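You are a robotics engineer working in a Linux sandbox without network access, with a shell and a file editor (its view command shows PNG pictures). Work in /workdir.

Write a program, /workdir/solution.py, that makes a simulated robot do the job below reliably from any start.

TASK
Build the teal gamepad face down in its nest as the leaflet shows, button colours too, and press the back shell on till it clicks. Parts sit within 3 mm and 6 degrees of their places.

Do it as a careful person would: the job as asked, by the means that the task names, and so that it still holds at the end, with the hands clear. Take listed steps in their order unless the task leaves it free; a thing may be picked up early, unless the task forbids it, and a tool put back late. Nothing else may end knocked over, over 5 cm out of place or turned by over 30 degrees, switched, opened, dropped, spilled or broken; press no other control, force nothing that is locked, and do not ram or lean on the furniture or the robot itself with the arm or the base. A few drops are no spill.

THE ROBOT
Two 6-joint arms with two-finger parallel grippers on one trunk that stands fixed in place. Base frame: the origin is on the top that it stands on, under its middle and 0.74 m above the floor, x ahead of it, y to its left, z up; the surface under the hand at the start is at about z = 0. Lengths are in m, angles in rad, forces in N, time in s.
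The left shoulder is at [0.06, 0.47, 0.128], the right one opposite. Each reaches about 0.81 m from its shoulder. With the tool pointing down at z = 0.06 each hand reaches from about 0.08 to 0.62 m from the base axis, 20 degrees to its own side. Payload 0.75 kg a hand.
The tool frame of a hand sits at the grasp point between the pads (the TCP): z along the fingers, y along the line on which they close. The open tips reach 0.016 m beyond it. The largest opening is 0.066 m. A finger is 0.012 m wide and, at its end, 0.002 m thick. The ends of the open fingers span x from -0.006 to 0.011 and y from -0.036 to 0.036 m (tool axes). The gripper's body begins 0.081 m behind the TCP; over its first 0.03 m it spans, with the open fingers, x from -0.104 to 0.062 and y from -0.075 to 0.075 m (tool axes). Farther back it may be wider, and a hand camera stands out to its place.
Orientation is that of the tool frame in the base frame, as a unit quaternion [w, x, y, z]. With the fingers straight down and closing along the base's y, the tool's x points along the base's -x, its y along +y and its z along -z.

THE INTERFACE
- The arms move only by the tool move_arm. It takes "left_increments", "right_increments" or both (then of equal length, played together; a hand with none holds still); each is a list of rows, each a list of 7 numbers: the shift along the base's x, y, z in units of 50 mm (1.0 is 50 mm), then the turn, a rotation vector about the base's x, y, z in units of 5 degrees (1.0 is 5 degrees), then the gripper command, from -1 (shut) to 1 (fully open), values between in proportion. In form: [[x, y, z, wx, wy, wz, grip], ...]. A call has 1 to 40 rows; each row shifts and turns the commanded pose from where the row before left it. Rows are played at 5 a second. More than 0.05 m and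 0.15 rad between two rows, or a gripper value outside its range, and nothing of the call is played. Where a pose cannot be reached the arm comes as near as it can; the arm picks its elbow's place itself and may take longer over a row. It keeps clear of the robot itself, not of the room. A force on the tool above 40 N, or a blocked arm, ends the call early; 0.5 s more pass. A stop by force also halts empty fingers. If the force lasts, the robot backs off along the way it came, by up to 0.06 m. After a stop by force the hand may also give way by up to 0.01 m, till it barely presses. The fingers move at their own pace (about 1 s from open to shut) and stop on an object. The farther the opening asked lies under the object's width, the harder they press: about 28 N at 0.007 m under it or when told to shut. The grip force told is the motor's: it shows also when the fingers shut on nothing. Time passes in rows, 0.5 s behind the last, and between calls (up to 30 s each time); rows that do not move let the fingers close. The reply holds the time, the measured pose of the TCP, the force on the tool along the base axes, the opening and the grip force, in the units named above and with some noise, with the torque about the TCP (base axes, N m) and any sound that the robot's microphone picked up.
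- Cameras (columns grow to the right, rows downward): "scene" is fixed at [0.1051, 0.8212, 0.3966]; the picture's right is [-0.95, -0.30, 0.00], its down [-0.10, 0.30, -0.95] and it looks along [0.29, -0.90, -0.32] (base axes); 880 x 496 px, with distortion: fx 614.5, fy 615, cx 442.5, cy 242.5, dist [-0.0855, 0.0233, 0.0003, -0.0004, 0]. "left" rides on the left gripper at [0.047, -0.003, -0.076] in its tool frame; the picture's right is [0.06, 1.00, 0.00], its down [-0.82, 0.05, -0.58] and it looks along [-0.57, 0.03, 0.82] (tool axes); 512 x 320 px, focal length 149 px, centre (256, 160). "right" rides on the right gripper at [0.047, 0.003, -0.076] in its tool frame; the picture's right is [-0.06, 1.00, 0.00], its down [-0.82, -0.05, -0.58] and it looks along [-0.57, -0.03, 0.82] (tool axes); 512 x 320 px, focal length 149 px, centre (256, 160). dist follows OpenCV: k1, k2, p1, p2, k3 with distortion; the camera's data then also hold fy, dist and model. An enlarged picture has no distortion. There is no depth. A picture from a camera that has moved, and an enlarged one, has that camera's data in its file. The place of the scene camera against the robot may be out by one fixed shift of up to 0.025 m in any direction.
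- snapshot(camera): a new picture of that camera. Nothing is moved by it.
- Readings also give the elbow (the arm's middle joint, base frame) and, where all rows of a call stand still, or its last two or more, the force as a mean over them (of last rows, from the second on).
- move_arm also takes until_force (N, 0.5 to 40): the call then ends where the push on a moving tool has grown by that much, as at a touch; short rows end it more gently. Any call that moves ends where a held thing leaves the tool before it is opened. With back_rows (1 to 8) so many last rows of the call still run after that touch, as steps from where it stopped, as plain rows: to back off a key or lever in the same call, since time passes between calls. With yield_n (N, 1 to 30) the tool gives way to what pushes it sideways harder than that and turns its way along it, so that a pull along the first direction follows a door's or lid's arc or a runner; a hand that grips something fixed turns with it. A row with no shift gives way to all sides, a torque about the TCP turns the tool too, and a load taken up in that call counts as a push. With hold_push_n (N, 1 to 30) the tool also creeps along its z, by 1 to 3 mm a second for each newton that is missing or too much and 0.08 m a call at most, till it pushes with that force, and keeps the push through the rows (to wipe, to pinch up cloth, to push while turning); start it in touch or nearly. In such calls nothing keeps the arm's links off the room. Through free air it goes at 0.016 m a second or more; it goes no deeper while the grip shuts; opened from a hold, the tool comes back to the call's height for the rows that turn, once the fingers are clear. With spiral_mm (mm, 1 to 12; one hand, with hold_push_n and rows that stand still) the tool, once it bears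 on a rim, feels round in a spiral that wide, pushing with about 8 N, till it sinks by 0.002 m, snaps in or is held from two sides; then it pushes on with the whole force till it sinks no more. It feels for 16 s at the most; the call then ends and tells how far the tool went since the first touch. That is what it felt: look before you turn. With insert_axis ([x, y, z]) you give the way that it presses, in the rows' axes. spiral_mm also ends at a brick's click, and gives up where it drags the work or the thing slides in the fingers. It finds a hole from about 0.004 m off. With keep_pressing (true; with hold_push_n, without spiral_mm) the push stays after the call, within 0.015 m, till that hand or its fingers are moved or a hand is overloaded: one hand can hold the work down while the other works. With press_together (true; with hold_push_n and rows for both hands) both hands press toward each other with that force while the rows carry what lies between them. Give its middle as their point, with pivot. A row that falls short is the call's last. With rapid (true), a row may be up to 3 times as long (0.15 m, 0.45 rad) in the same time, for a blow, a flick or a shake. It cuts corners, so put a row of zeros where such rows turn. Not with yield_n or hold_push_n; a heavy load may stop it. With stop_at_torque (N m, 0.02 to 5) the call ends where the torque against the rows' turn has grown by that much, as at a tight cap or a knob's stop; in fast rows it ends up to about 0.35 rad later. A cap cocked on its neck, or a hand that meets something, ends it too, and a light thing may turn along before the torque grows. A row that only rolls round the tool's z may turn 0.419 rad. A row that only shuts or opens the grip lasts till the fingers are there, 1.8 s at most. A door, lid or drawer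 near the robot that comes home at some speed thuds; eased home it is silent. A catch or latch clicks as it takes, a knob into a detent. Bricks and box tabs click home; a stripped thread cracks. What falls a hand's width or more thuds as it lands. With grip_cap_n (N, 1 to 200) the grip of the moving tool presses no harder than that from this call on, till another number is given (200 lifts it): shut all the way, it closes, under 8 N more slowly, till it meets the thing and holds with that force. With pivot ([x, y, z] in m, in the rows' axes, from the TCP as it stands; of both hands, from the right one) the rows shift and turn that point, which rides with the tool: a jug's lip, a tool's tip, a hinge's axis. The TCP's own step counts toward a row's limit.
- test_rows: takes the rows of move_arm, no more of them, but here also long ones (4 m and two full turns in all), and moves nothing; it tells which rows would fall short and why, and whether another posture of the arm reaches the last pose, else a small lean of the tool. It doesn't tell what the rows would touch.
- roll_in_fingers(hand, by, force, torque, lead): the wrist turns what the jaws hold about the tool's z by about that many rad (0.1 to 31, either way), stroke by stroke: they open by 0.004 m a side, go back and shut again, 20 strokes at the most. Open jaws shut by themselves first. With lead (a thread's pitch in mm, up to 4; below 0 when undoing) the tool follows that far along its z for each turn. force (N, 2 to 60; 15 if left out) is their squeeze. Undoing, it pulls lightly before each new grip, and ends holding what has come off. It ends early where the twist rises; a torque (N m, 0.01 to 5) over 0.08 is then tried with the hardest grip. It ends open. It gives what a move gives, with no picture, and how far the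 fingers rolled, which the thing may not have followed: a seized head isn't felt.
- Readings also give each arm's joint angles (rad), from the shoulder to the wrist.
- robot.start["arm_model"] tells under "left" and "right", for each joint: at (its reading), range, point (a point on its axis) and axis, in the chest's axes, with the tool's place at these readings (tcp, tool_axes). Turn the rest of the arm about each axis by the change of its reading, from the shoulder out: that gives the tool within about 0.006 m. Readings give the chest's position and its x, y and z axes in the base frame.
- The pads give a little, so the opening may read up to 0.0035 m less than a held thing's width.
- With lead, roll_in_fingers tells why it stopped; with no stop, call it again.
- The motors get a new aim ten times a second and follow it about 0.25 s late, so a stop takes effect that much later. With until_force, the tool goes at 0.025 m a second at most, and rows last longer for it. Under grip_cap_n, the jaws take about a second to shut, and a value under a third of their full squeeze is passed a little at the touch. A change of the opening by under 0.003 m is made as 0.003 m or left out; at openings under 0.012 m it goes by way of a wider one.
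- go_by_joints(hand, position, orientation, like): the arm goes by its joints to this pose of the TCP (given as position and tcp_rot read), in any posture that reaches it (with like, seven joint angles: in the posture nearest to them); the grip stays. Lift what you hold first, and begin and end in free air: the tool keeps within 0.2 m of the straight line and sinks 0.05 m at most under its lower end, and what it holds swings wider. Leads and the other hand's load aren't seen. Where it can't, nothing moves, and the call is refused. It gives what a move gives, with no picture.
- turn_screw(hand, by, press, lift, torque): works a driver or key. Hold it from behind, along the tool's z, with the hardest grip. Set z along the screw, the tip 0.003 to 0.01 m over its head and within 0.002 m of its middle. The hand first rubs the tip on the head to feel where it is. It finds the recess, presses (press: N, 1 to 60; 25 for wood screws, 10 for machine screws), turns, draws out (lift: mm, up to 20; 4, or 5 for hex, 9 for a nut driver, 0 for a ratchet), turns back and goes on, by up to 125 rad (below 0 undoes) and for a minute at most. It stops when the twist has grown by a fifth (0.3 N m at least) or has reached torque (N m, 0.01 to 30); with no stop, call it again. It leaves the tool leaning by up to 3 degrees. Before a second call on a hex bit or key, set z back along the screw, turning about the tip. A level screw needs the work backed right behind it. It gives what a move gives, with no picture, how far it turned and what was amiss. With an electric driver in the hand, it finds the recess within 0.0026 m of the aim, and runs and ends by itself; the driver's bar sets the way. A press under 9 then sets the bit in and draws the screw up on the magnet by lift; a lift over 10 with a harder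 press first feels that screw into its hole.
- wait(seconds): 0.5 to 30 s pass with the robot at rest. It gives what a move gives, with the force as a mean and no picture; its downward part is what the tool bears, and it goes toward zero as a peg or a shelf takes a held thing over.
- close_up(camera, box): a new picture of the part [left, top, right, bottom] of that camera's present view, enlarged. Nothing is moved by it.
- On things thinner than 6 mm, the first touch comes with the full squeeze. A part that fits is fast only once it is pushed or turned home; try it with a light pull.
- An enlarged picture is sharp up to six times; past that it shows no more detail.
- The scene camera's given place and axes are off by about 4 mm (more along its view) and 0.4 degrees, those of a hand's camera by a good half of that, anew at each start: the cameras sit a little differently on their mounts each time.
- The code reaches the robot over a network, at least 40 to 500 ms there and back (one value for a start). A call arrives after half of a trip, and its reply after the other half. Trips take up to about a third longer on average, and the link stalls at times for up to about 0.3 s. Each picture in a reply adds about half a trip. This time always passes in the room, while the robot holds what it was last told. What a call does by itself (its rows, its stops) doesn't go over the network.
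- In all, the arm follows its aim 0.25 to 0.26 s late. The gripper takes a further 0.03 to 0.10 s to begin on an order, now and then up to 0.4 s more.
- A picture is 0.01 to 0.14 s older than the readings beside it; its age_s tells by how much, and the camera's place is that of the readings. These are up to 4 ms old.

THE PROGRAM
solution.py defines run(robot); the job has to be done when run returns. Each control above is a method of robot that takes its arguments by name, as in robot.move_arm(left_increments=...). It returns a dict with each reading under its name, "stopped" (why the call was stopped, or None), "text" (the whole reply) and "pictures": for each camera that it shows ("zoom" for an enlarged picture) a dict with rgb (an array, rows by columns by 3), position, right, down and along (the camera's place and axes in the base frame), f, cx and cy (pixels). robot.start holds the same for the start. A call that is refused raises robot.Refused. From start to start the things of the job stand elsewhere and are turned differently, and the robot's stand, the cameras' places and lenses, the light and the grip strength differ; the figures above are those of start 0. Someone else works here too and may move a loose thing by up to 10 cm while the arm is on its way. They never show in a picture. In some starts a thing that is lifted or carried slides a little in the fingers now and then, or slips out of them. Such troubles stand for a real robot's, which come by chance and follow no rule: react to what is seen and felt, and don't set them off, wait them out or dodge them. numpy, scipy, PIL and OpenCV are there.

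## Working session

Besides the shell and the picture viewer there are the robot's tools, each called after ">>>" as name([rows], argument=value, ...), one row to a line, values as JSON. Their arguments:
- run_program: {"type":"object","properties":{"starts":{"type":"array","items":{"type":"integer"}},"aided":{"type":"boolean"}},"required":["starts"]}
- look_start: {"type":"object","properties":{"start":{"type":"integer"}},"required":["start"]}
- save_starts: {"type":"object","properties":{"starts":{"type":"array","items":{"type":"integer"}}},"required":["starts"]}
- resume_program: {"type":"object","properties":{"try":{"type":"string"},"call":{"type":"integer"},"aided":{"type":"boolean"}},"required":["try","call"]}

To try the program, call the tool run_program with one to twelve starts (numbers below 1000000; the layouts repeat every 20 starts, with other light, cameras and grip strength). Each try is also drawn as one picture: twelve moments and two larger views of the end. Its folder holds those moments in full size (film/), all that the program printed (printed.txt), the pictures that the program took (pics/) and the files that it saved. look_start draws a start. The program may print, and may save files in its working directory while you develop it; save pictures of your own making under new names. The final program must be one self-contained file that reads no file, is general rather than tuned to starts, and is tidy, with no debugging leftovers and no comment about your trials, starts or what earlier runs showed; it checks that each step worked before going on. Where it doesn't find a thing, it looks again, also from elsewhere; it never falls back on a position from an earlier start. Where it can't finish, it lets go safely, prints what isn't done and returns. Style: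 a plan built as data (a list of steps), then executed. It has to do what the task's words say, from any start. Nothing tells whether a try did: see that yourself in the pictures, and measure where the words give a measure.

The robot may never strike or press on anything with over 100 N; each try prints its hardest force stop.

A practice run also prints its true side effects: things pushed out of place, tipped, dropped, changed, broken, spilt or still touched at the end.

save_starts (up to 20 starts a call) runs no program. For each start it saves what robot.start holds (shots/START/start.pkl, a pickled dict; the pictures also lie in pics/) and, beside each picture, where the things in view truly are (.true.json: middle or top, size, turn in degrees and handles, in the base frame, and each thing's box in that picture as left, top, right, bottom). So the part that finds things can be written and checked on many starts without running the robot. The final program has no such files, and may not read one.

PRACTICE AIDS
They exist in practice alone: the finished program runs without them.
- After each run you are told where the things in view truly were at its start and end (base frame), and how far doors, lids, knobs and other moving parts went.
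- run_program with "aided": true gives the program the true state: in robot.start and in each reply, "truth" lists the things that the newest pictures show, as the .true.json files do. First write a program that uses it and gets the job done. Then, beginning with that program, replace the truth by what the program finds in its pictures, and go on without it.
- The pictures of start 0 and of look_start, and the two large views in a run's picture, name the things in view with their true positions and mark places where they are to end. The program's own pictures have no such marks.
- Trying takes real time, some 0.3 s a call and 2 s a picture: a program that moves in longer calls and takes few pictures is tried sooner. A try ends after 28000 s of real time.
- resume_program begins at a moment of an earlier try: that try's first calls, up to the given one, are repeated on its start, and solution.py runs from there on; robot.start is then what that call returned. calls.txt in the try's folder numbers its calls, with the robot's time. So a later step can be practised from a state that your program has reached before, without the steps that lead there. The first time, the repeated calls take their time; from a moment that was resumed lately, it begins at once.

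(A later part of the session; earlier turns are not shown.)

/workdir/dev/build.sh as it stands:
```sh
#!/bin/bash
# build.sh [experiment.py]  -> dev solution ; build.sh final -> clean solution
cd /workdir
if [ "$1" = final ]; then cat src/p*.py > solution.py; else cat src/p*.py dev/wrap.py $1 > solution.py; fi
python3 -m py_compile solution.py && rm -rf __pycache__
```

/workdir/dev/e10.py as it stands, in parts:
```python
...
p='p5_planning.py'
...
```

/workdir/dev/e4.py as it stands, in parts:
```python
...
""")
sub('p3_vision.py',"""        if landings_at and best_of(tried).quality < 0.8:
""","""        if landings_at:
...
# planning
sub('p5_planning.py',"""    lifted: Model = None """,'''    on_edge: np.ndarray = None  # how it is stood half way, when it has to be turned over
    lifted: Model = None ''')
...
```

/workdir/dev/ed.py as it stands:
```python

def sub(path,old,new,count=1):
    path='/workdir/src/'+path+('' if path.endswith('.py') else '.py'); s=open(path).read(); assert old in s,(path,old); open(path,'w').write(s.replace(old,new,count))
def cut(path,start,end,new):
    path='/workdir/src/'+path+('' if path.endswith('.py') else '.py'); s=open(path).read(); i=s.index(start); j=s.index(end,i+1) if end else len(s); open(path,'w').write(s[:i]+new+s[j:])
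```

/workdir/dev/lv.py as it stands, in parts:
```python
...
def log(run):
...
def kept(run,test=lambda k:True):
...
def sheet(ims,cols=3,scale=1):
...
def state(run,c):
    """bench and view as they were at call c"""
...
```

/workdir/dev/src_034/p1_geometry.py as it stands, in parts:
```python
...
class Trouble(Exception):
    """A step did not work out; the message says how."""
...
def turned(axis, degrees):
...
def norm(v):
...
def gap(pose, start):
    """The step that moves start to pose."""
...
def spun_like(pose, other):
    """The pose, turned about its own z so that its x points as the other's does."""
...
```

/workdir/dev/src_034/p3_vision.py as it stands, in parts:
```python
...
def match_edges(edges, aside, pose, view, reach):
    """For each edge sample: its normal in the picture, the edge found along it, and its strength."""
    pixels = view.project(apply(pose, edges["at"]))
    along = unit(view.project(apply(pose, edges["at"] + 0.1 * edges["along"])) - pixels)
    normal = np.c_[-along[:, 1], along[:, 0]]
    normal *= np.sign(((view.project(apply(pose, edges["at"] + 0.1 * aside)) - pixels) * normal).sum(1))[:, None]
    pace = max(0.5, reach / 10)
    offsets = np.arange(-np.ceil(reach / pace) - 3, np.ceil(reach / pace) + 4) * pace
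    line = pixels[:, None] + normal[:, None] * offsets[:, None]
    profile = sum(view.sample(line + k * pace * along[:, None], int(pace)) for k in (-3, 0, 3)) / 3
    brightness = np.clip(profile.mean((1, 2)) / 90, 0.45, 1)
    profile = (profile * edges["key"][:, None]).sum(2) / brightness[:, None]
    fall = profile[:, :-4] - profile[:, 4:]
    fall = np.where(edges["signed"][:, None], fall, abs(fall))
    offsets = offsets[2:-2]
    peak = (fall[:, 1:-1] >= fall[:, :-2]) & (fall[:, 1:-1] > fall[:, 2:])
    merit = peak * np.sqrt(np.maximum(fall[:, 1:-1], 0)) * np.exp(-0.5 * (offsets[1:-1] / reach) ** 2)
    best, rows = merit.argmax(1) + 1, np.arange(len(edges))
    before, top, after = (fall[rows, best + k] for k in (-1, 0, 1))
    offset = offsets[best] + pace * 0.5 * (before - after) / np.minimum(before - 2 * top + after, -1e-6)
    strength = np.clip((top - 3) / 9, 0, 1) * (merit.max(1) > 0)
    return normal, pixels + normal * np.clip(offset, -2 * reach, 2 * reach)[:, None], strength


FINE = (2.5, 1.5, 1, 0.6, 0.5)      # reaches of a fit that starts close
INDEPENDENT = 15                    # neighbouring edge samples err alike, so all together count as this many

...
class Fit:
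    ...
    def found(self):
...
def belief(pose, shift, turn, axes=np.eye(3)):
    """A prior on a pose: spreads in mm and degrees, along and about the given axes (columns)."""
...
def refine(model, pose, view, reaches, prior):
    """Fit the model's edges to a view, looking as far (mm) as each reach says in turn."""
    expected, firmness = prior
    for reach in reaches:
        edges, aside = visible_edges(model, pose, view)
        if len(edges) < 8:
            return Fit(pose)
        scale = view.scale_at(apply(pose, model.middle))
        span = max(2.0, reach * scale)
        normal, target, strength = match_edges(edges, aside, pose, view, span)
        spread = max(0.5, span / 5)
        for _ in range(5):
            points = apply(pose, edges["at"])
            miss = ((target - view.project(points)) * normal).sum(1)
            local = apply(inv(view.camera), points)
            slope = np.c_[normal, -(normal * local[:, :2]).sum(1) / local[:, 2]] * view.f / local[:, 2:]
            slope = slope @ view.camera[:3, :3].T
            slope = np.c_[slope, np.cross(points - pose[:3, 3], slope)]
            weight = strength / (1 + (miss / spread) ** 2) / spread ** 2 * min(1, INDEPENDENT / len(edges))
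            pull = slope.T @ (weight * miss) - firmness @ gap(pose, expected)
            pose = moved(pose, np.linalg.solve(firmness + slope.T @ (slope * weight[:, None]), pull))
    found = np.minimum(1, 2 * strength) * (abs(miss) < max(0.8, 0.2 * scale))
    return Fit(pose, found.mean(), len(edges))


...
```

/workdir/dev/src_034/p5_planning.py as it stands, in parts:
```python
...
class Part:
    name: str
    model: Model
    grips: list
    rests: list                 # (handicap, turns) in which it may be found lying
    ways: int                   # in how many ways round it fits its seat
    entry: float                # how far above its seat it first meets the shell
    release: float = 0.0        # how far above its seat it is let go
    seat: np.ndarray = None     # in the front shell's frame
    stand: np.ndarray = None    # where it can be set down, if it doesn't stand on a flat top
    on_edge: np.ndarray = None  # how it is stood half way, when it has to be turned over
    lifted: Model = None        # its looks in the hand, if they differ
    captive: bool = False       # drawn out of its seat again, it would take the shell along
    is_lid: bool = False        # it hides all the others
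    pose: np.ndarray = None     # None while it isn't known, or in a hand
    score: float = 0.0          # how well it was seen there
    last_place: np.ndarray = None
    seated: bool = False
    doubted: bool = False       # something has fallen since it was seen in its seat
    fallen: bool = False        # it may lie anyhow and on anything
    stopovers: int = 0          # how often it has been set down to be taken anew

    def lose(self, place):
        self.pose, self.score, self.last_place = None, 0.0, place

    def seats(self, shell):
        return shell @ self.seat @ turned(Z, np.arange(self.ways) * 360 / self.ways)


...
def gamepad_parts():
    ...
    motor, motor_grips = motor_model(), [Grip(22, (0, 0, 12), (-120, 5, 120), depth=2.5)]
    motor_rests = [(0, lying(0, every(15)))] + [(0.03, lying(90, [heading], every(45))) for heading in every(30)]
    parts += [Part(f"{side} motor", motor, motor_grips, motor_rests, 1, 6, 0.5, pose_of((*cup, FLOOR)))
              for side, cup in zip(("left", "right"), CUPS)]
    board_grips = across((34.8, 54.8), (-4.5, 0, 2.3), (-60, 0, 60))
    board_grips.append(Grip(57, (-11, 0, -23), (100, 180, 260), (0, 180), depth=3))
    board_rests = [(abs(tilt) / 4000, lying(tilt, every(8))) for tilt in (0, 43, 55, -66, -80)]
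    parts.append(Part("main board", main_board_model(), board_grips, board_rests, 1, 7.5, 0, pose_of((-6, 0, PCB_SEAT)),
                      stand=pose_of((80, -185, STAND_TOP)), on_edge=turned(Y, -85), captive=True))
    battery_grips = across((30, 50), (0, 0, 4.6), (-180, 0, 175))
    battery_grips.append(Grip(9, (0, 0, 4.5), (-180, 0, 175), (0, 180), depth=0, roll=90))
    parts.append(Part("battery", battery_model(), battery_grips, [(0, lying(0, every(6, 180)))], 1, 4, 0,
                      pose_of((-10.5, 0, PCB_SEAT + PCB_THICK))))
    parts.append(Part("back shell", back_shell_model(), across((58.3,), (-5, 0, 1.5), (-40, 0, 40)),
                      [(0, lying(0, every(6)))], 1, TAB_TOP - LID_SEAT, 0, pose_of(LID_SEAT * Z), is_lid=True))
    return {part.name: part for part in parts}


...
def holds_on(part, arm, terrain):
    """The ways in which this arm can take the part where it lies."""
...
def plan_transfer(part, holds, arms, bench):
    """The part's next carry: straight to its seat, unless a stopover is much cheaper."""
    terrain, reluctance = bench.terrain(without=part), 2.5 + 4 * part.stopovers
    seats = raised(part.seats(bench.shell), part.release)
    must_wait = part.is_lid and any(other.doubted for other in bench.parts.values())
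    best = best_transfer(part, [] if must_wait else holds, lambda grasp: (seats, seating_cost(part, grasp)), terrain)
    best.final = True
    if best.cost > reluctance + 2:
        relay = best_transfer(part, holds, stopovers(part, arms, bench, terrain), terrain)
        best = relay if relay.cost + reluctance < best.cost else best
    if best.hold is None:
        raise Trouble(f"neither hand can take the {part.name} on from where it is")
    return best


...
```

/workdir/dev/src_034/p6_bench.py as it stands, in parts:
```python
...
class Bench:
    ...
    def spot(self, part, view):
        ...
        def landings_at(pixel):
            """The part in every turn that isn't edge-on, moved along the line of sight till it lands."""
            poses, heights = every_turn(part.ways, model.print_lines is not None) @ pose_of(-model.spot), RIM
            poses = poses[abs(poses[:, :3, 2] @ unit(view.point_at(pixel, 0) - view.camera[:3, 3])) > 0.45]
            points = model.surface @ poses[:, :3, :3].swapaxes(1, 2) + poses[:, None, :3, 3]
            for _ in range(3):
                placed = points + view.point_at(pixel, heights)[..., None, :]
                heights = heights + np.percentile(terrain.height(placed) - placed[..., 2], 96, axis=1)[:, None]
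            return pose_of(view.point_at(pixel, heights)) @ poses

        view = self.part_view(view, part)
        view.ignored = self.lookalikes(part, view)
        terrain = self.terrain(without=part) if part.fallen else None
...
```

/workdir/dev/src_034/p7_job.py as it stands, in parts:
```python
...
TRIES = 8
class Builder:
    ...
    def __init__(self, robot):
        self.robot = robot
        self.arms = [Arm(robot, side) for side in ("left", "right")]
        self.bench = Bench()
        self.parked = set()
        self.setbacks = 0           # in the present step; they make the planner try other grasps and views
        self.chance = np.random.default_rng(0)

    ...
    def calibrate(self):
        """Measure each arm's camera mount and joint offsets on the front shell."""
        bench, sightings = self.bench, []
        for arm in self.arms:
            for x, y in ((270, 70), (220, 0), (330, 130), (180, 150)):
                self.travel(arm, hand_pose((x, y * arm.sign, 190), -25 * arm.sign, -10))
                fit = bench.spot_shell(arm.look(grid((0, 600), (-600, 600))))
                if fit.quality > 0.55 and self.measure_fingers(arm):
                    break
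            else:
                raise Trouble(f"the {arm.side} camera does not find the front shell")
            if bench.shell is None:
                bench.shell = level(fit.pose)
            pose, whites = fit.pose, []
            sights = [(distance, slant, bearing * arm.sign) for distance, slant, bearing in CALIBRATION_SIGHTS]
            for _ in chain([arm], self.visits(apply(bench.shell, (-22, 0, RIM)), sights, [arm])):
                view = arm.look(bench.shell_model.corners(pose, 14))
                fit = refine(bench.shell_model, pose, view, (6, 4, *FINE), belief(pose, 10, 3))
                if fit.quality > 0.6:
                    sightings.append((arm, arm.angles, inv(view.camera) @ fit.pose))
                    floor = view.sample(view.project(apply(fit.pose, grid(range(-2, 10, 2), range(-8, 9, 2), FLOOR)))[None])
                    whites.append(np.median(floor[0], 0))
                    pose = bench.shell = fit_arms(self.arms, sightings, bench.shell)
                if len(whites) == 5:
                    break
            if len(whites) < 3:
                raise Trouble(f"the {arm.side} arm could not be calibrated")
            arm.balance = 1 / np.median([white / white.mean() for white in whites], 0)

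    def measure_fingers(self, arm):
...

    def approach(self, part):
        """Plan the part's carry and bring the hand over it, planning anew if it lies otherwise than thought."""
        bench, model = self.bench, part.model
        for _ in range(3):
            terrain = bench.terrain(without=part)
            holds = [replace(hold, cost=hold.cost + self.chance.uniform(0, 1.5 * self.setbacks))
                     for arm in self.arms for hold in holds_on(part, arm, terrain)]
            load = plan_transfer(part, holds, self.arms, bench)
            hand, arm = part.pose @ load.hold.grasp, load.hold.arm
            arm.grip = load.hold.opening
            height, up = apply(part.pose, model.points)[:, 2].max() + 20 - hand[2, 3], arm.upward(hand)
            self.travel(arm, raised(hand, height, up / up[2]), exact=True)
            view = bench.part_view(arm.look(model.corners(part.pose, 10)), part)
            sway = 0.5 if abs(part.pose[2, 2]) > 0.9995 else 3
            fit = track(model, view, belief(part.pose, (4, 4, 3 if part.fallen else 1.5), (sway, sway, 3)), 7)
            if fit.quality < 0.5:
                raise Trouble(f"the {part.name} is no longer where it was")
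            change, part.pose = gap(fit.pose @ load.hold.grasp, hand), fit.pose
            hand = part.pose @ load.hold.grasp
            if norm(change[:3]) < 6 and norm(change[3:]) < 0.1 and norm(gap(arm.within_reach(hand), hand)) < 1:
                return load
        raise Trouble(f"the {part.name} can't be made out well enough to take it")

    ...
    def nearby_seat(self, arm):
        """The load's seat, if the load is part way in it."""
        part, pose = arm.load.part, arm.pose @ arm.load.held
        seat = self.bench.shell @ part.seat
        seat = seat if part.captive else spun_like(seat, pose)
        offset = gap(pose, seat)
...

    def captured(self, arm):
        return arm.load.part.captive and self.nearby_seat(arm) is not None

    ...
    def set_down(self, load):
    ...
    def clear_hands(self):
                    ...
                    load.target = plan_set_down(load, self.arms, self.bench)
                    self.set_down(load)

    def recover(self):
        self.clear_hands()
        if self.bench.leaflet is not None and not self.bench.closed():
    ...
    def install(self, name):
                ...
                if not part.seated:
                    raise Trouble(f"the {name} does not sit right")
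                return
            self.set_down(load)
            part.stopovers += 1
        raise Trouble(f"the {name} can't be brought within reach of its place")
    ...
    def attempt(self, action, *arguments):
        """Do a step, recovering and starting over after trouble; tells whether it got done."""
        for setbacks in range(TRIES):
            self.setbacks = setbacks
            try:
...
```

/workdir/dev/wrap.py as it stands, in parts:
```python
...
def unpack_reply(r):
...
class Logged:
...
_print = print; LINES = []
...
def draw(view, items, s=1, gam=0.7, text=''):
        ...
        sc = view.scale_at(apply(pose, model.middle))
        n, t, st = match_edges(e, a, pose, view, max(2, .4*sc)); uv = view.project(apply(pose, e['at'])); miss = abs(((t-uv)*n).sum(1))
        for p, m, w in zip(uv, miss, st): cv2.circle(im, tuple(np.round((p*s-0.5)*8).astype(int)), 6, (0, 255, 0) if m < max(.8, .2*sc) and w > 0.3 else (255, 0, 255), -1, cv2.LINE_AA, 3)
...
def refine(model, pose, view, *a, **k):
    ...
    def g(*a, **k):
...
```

```bash
cd /workdir/dev; cat > t31.py <<'P'
from lv import *
from replay import _print
def stats(im):
    f=im.astype(np.float32); g=f.mean(2); top=g[:170]
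    hp=g-cv2.GaussianBlur(g,(0,0),1.5); noise=1.48*np.median(abs(hp[:170]))
    gx=np.hypot(cv2.Sobel(g,-1,1,0),cv2.Sobel(g,-1,0,1))/8; g2=cv2.GaussianBlur(g,(0,0),2); gy=np.hypot(cv2.Sobel(g2,-1,1,0),cv2.Sobel(g2,-1,0,1))/8
    m=gy>np.percentile(gy,98); sharp=np.percentile(gx[m],75)/np.percentile(gy[m],75)
    c=np.median(f[:170].reshape(-1,3),0)
    return dict(med=np.median(top),p99=np.percentile(g,99.5),clip=(f.max(2)>253).mean()*100,noise=noise/np.median(top)*100,sharp=sharp,rb=c[0]/c[2],gm=2*c[1]/(c[0]+c[2]))
S=[]
for d in sorted(os.listdir('/workdir/shots')):
    st=pickle.load(open(f'/workdir/shots/{d}/start.pkl','rb'))
    for a in ('left','right'): S.append((d+a[0],stats(st['pictures'][a]['rgb']),st['pictures'][a]['rgb']))
for run in sorted(os.listdir('/workdir/runs')):
    if run[:3] in ('021','024','026','034'):
        st=unpack_reply(pickle.load(open(f'/workdir/runs/{run}/log.pkl','rb'))['start'])
        for a in ('left','right'): S.append(('R'+run.split('start')[1]+a[0],stats(st['pictures'][a]['rgb']),st['pictures'][a]['rgb']))
pickle.dump(S,open('/tmp/cams.pkl','wb'))
for k in S[0][1]:
    o=sorted(S,key=lambda s:s[1][k]); f=lambda l:' '.join(f"{s[0]}:{s[1][k]:.3g}" for s in l)
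    _print(k,f(o[:7]),'...',f(o[len(o)//2:][:1]),'...',f(o[-7:]))
P
python3 t31.py
```

```text
med R303r:48.7 1049r:96.7 1083l:98 12r:98 R12r:98 6r:100 1039l:100 ... 1025r:130 ... 1079r:168 1089r:168 1033r:169 1096r:170 1078l:175 1092r:185 R210l:186
p99 R303r:88 1049r:180 1083l:181 1005r:191 1049l:192 1053r:192 1085r:192 ... R311r:235 ... 1085l:255 1089r:255 1090r:255 1092r:255 R202r:255 R210l:255 R314r:255
clip 0r:0 1r:0 1003r:0 1004r:0 1005r:0 1006l:0 1008r:0 ... 1062r:0.0867 ... 1078l:9.63 1060l:9.68 1013r:9.75 1053l:10.3 1092r:11.2 R210l:11.3 1033r:11.6
noise R210l:0.545 1016l:0.696 1076l:0.707 1092l:0.735 1089r:0.74 1092r:0.758 1033l:0.761 ... 1026r:1.39 ... 1074r:2.53 R313r:2.57 1004l:2.57 6r:2.62 1006r:2.74 1083r:2.83 9l:2.89
sharp 1061r:1.72 R218l:1.76 R204r:1.79 1054l:1.79 1079l:1.8 R50l:1.81 15l:1.81 ... 1014l:2.36 ... R209l:2.88 1093l:2.9 1085l:2.9 R75l:2.92 1057l:2.94 1078r:2.97 1084r:3.01
rb 1021r:0.84 1022l:0.842 R307l:0.846 1027r:0.849 1035l:0.851 1018l:0.853 7r:0.854 ... R215l:1.02 ... 1020l:1.18 1020r:1.19 1047r:1.21 9l:1.21 1087l:1.21 1076l:1.25 1096l:1.34
gm 1041r:0.958 1021r:0.981 1021l:0.982 1041l:0.983 R75r:0.983 R210r:0.984 14l:0.985 ... R17l:1.02 ... 1091l:1.06 1004l:1.06 1035l:1.06 1099r:1.06 9l:1.07 1083l:1.07 1096l:1.08
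```

```bash
cd /workdir/dev; cat > t30.py <<'P'
from lv import *
S={s[0]:s[2] for s in pickle.load(open('/tmp/cams.pkl','rb'))}
ims=[]
for n in ('R303r','1096l','1033r','1092r','1061r','1083r','1049r','1021r','1076l'):
    im=S[n][...,::-1].copy(); cv2.putText(im,n,(3,14),0,.5,(0,255,255),1); ims.append(im)
sheet(ims,3)
P
python3 t30.py
```

```text
(no output)
```

View /workdir/v/a.png

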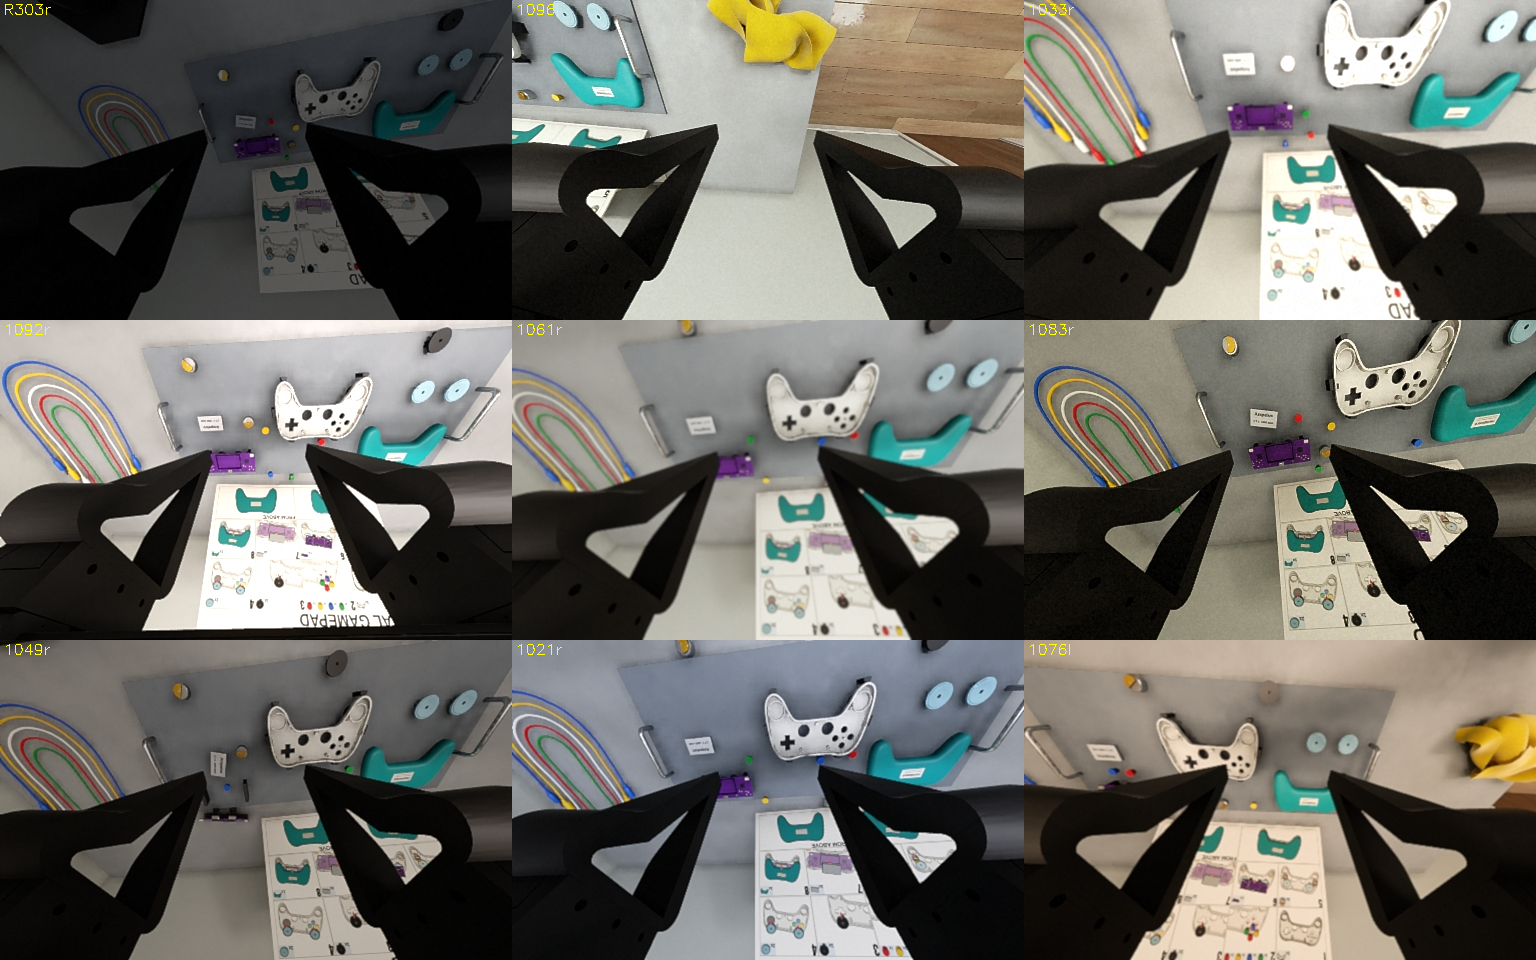

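```bash
cd /workdir/dev; cat > e_tmp.py <<'P'
from ed import *
sub('p3_vision','''    """For each edge sample: its normal in the picture, the edge found along it, and its strength."""''',
'''    """For each edge sample: its normal in the picture, the edge found along it, its strength, and the light there."""''')
sub('p3_vision','''    brightness = np.clip(profile.mean((1, 2)) / 90, 0.45, 1)
    profile = (profile * edges["key"][:, None]).sum(2) / brightness[:, None]
''','''    light = profile.mean((1, 2))
    profile = (profile * edges["key"][:, None]).sum(2) / np.clip(light / 90, 0.45, 1)[:, None]
''')
sub('p3_vision','''[:, None], strength


FINE''','''[:, None], strength, light


FINE''')
sub('p3_vision','normal, target, strength = match_edges','normal, target, strength, light = match_edges')
sub('p3_vision','''    return Fit(pose, found.mean(), len(edges))''','''    due = np.maximum(found, np.where(light < BLACK, 0.25, 1))
    return Fit(pose, found.sum() / due.sum(), len(edges))''')
sub('p3_vision','''INDEPENDENT = 15 ''','''WHITE, BLACK = 170, 6               # levels: dimmer cameras are brightened to the one, no edge shows under the other
INDEPENDENT = 15 ''')
sub('p7_job','''            arm.balance = 1 / np.median([white / white.mean() for white in whites], 0)
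''','''            arm.balance = max(1, WHITE / np.median(whites)) / np.median([white / white.mean() for white in whites], 0)
''')
# memory of failed grasps
sub('p7_job','''        self.setbacks = 0           # in the present step; they make the planner try other grasps and views
''','''        self.setbacks = 0           # in the present step; they make the cameras try other views
        self.unproven = []          # (arm, hand pose) of the present step's grasps that have not brought a part anywhere
''')
sub('p7_job','''    def approach(self, part):''','''    def distrust(self, arm, hand):
        """What a grasp costs extra for being like those that came to nothing."""
        return sum(0.6 + 2 * (np.trace(hand[:3, :3].T @ tried[:3, :3]) > 2.6) for other, tried in self.unproven if other is arm)

    def approach(self, part):''')
sub('p7_job','''        for _ in range(3):
            terrain = bench.terrain(without=part)
            holds = [replace(hold, cost=hold.cost + self.chance.uniform(0, 1.5 * self.setbacks))
                     for arm in self.arms for hold in holds_on(part, arm, terrain)]
            load = plan_transfer(part, holds, self.arms, bench)
            hand, arm = part.pose @ load.hold.grasp, load.hold.arm
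''','''        for replanned in range(3):
            if replanned:
                self.unproven.pop()
            terrain = bench.terrain(without=part)
            holds = [replace(hold, cost=hold.cost + self.distrust(arm, part.pose @ hold.grasp))
                     for arm in self.arms for hold in holds_on(part, arm, terrain)]
            load = plan_transfer(part, holds, self.arms, bench)
            hand, arm = part.pose @ load.hold.grasp, load.hold.arm
            self.unproven.append((arm, hand))
''')
sub('p7_job','''            self.set_down(load)
            part.stopovers += 1
''','''            self.set_down(load)
            self.unproven.pop()
            part.stopovers += 1
''')
sub('p7_job','''        for setbacks in range(TRIES):
''','''        self.unproven = []
        for setbacks in range(TRIES):
''')
sub('p7_job','''                    raise Trouble(f"the {name} does not sit right")
                return
''','''                    raise Trouble(f"the {name} does not sit right")
                self.unproven.pop()
                return
''')
# the main board waits for the inspection too
sub('p5_planning','''    is_lid: bool = False        # it hides all the others
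''','''    covering: bool = False      # in its seat it hides earlier parts
''')
sub('p5_planning','on_edge=turned(Y, -85), captive=True))','on_edge=turned(Y, -85), captive=True, covering=True))')
sub('p5_planning','is_lid=True','covering=True')
sub('p5_planning','''    def seats(self, shell):
''','''    def nearby_seat(self, shell, pose):
        """The part's seat, if in this pose the part is some way in it."""
        seat = shell @ self.seat if self.captive else spun_like(shell @ self.seat, pose)
        offset = gap(pose, seat)
        inside = norm(offset[:2]) < 9 and offset[2] < self.entry + 3 + 7 * self.captive and norm(offset[3:]) < 0.45
        return seat if inside else None

    def seats(self, shell):
''')
sub('p5_planning','''    must_wait = part.is_lid and any(other.doubted for other in bench.parts.values())
''','''    caught = part.captive and part.nearby_seat(bench.shell, part.pose) is not None
    must_wait = part.covering and not caught and any(other.doubted for other in bench.parts.values())
''')
sub('p5_planning','''    if best.cost > reluctance + 2:
''','''    if best.cost > reluctance + 2 + 30 * caught:
''')
cut('p7_job','''        """The load's seat, if the load is part way in it."""''','''    def captured''','''        return arm.load.part.nearby_seat(self.bench.shell, arm.pose @ arm.load.held)

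''')
P
python3 e_tmp.py; sed -i 's/n, t, st = match_edges(/n, t, st, _ = match_edges(/' wrap.py; grep -n "is_lid\|match_edges" ../src/* wrap.py lv.py; cat > t30.py <<'P'
from lv import *
from replay import _print
for run in ('034_start303','024_start62'):
  out=[]
  for k,v in kept(run,lambda k:k['name']=='cross' or run[-3:]=='303' and k['who']!='see_shell'):
    B,_=state(run,k['call']); p=B.parts[k['name']]
    r=[]
    for g in (1,170/79 if k['arm']=='right' and run[-3:]=='303' else 1):
        v2=copy(v); v2.rgb=v.rgb*g; v2.blurs={}
        f=refine(p.model,k['pose'],v2,FINE[2:],belief(k['pose'],1,1)); r.append(f.quality)
    out.append(f"{k['call']}{k['arm'][0]} {k['name'][:5]} {k['who'][:3]} {k['q']:.2f}>{r[0]:.2f}>{r[1]:.2f}")
  _print(' | '.join(out))
P
python3 t30.py
```

```text
../src/p3_vision.py:160:def match_edges(edges, aside, pose, view, reach):
../src/p3_vision.py:218:        normal, target, strength, light = match_edges(edges, aside, pose, view, span)
wrap.py:47:        n, t, st, _ = match_edges(e, a, pose, view, max(2, .4*sc)); uv = view.project(apply(pose, e['at'])); miss = abs(((t-uv)*n).sum(1))
67r red b app 0.75>0.90>0.92 | 79r red b mea 0.91>0.95>0.98 | 91r red b sit 0.90>0.69>0.70 | 96r yello app 0.80>0.93>0.95 | 108r yello mea 0.63>0.69>0.80 | 108r yello mea 0.77>0.79>0.83 | 119r yello sit 0.91>0.70>0.70 | 125l blue  app 0.98>0.96>0.96 | 136l blue  mea 0.77>0.90>0.90 | 136l blue  mea 0.90>0.91>0.91 | 148l blue  sit 0.92>0.69>0.69 | 154r green app 0.56>0.70>0.79 | 166r green mea 0.60>0.67>0.74 | 166r green mea 0.59>0.65>0.73 | 177r green sit 0.87>0.67>0.66 | 184r cross app 0.44>0.76>0.86 | 193r cross app 0.48>0.81>0.88 | 204r cross app 0.42>0.75>0.83 | 215r cross app 0.41>0.75>0.83 | 226r cross app 0.42>0.75>0.87 | 239r cross app 0.43>0.76>0.82 |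 252r cross app 0.42>0.75>0.85 | 264l cross app 0.88>0.93>0.93 | 273l cross mea 0.84>0.84>0.84 | 276l cross mea 0.84>0.90>0.90 | 297r cross app 0.36>0.70>0.86
246r cross app 0.73>0.90>0.90 | 256r cross mea 0.85>0.95>0.95 | 260r cross mea 0.78>0.79>0.79 | 260r cross mea 0.79>0.80>0.80 | 273r cross mea 0.83>0.85>0.85 | 288r cross che 0.95>0.95>0.95
```

```bash
cd /workdir/dev; rm -rf src_035; cp -r ../src src_035; ./build.sh
```

```text
(no output)
```

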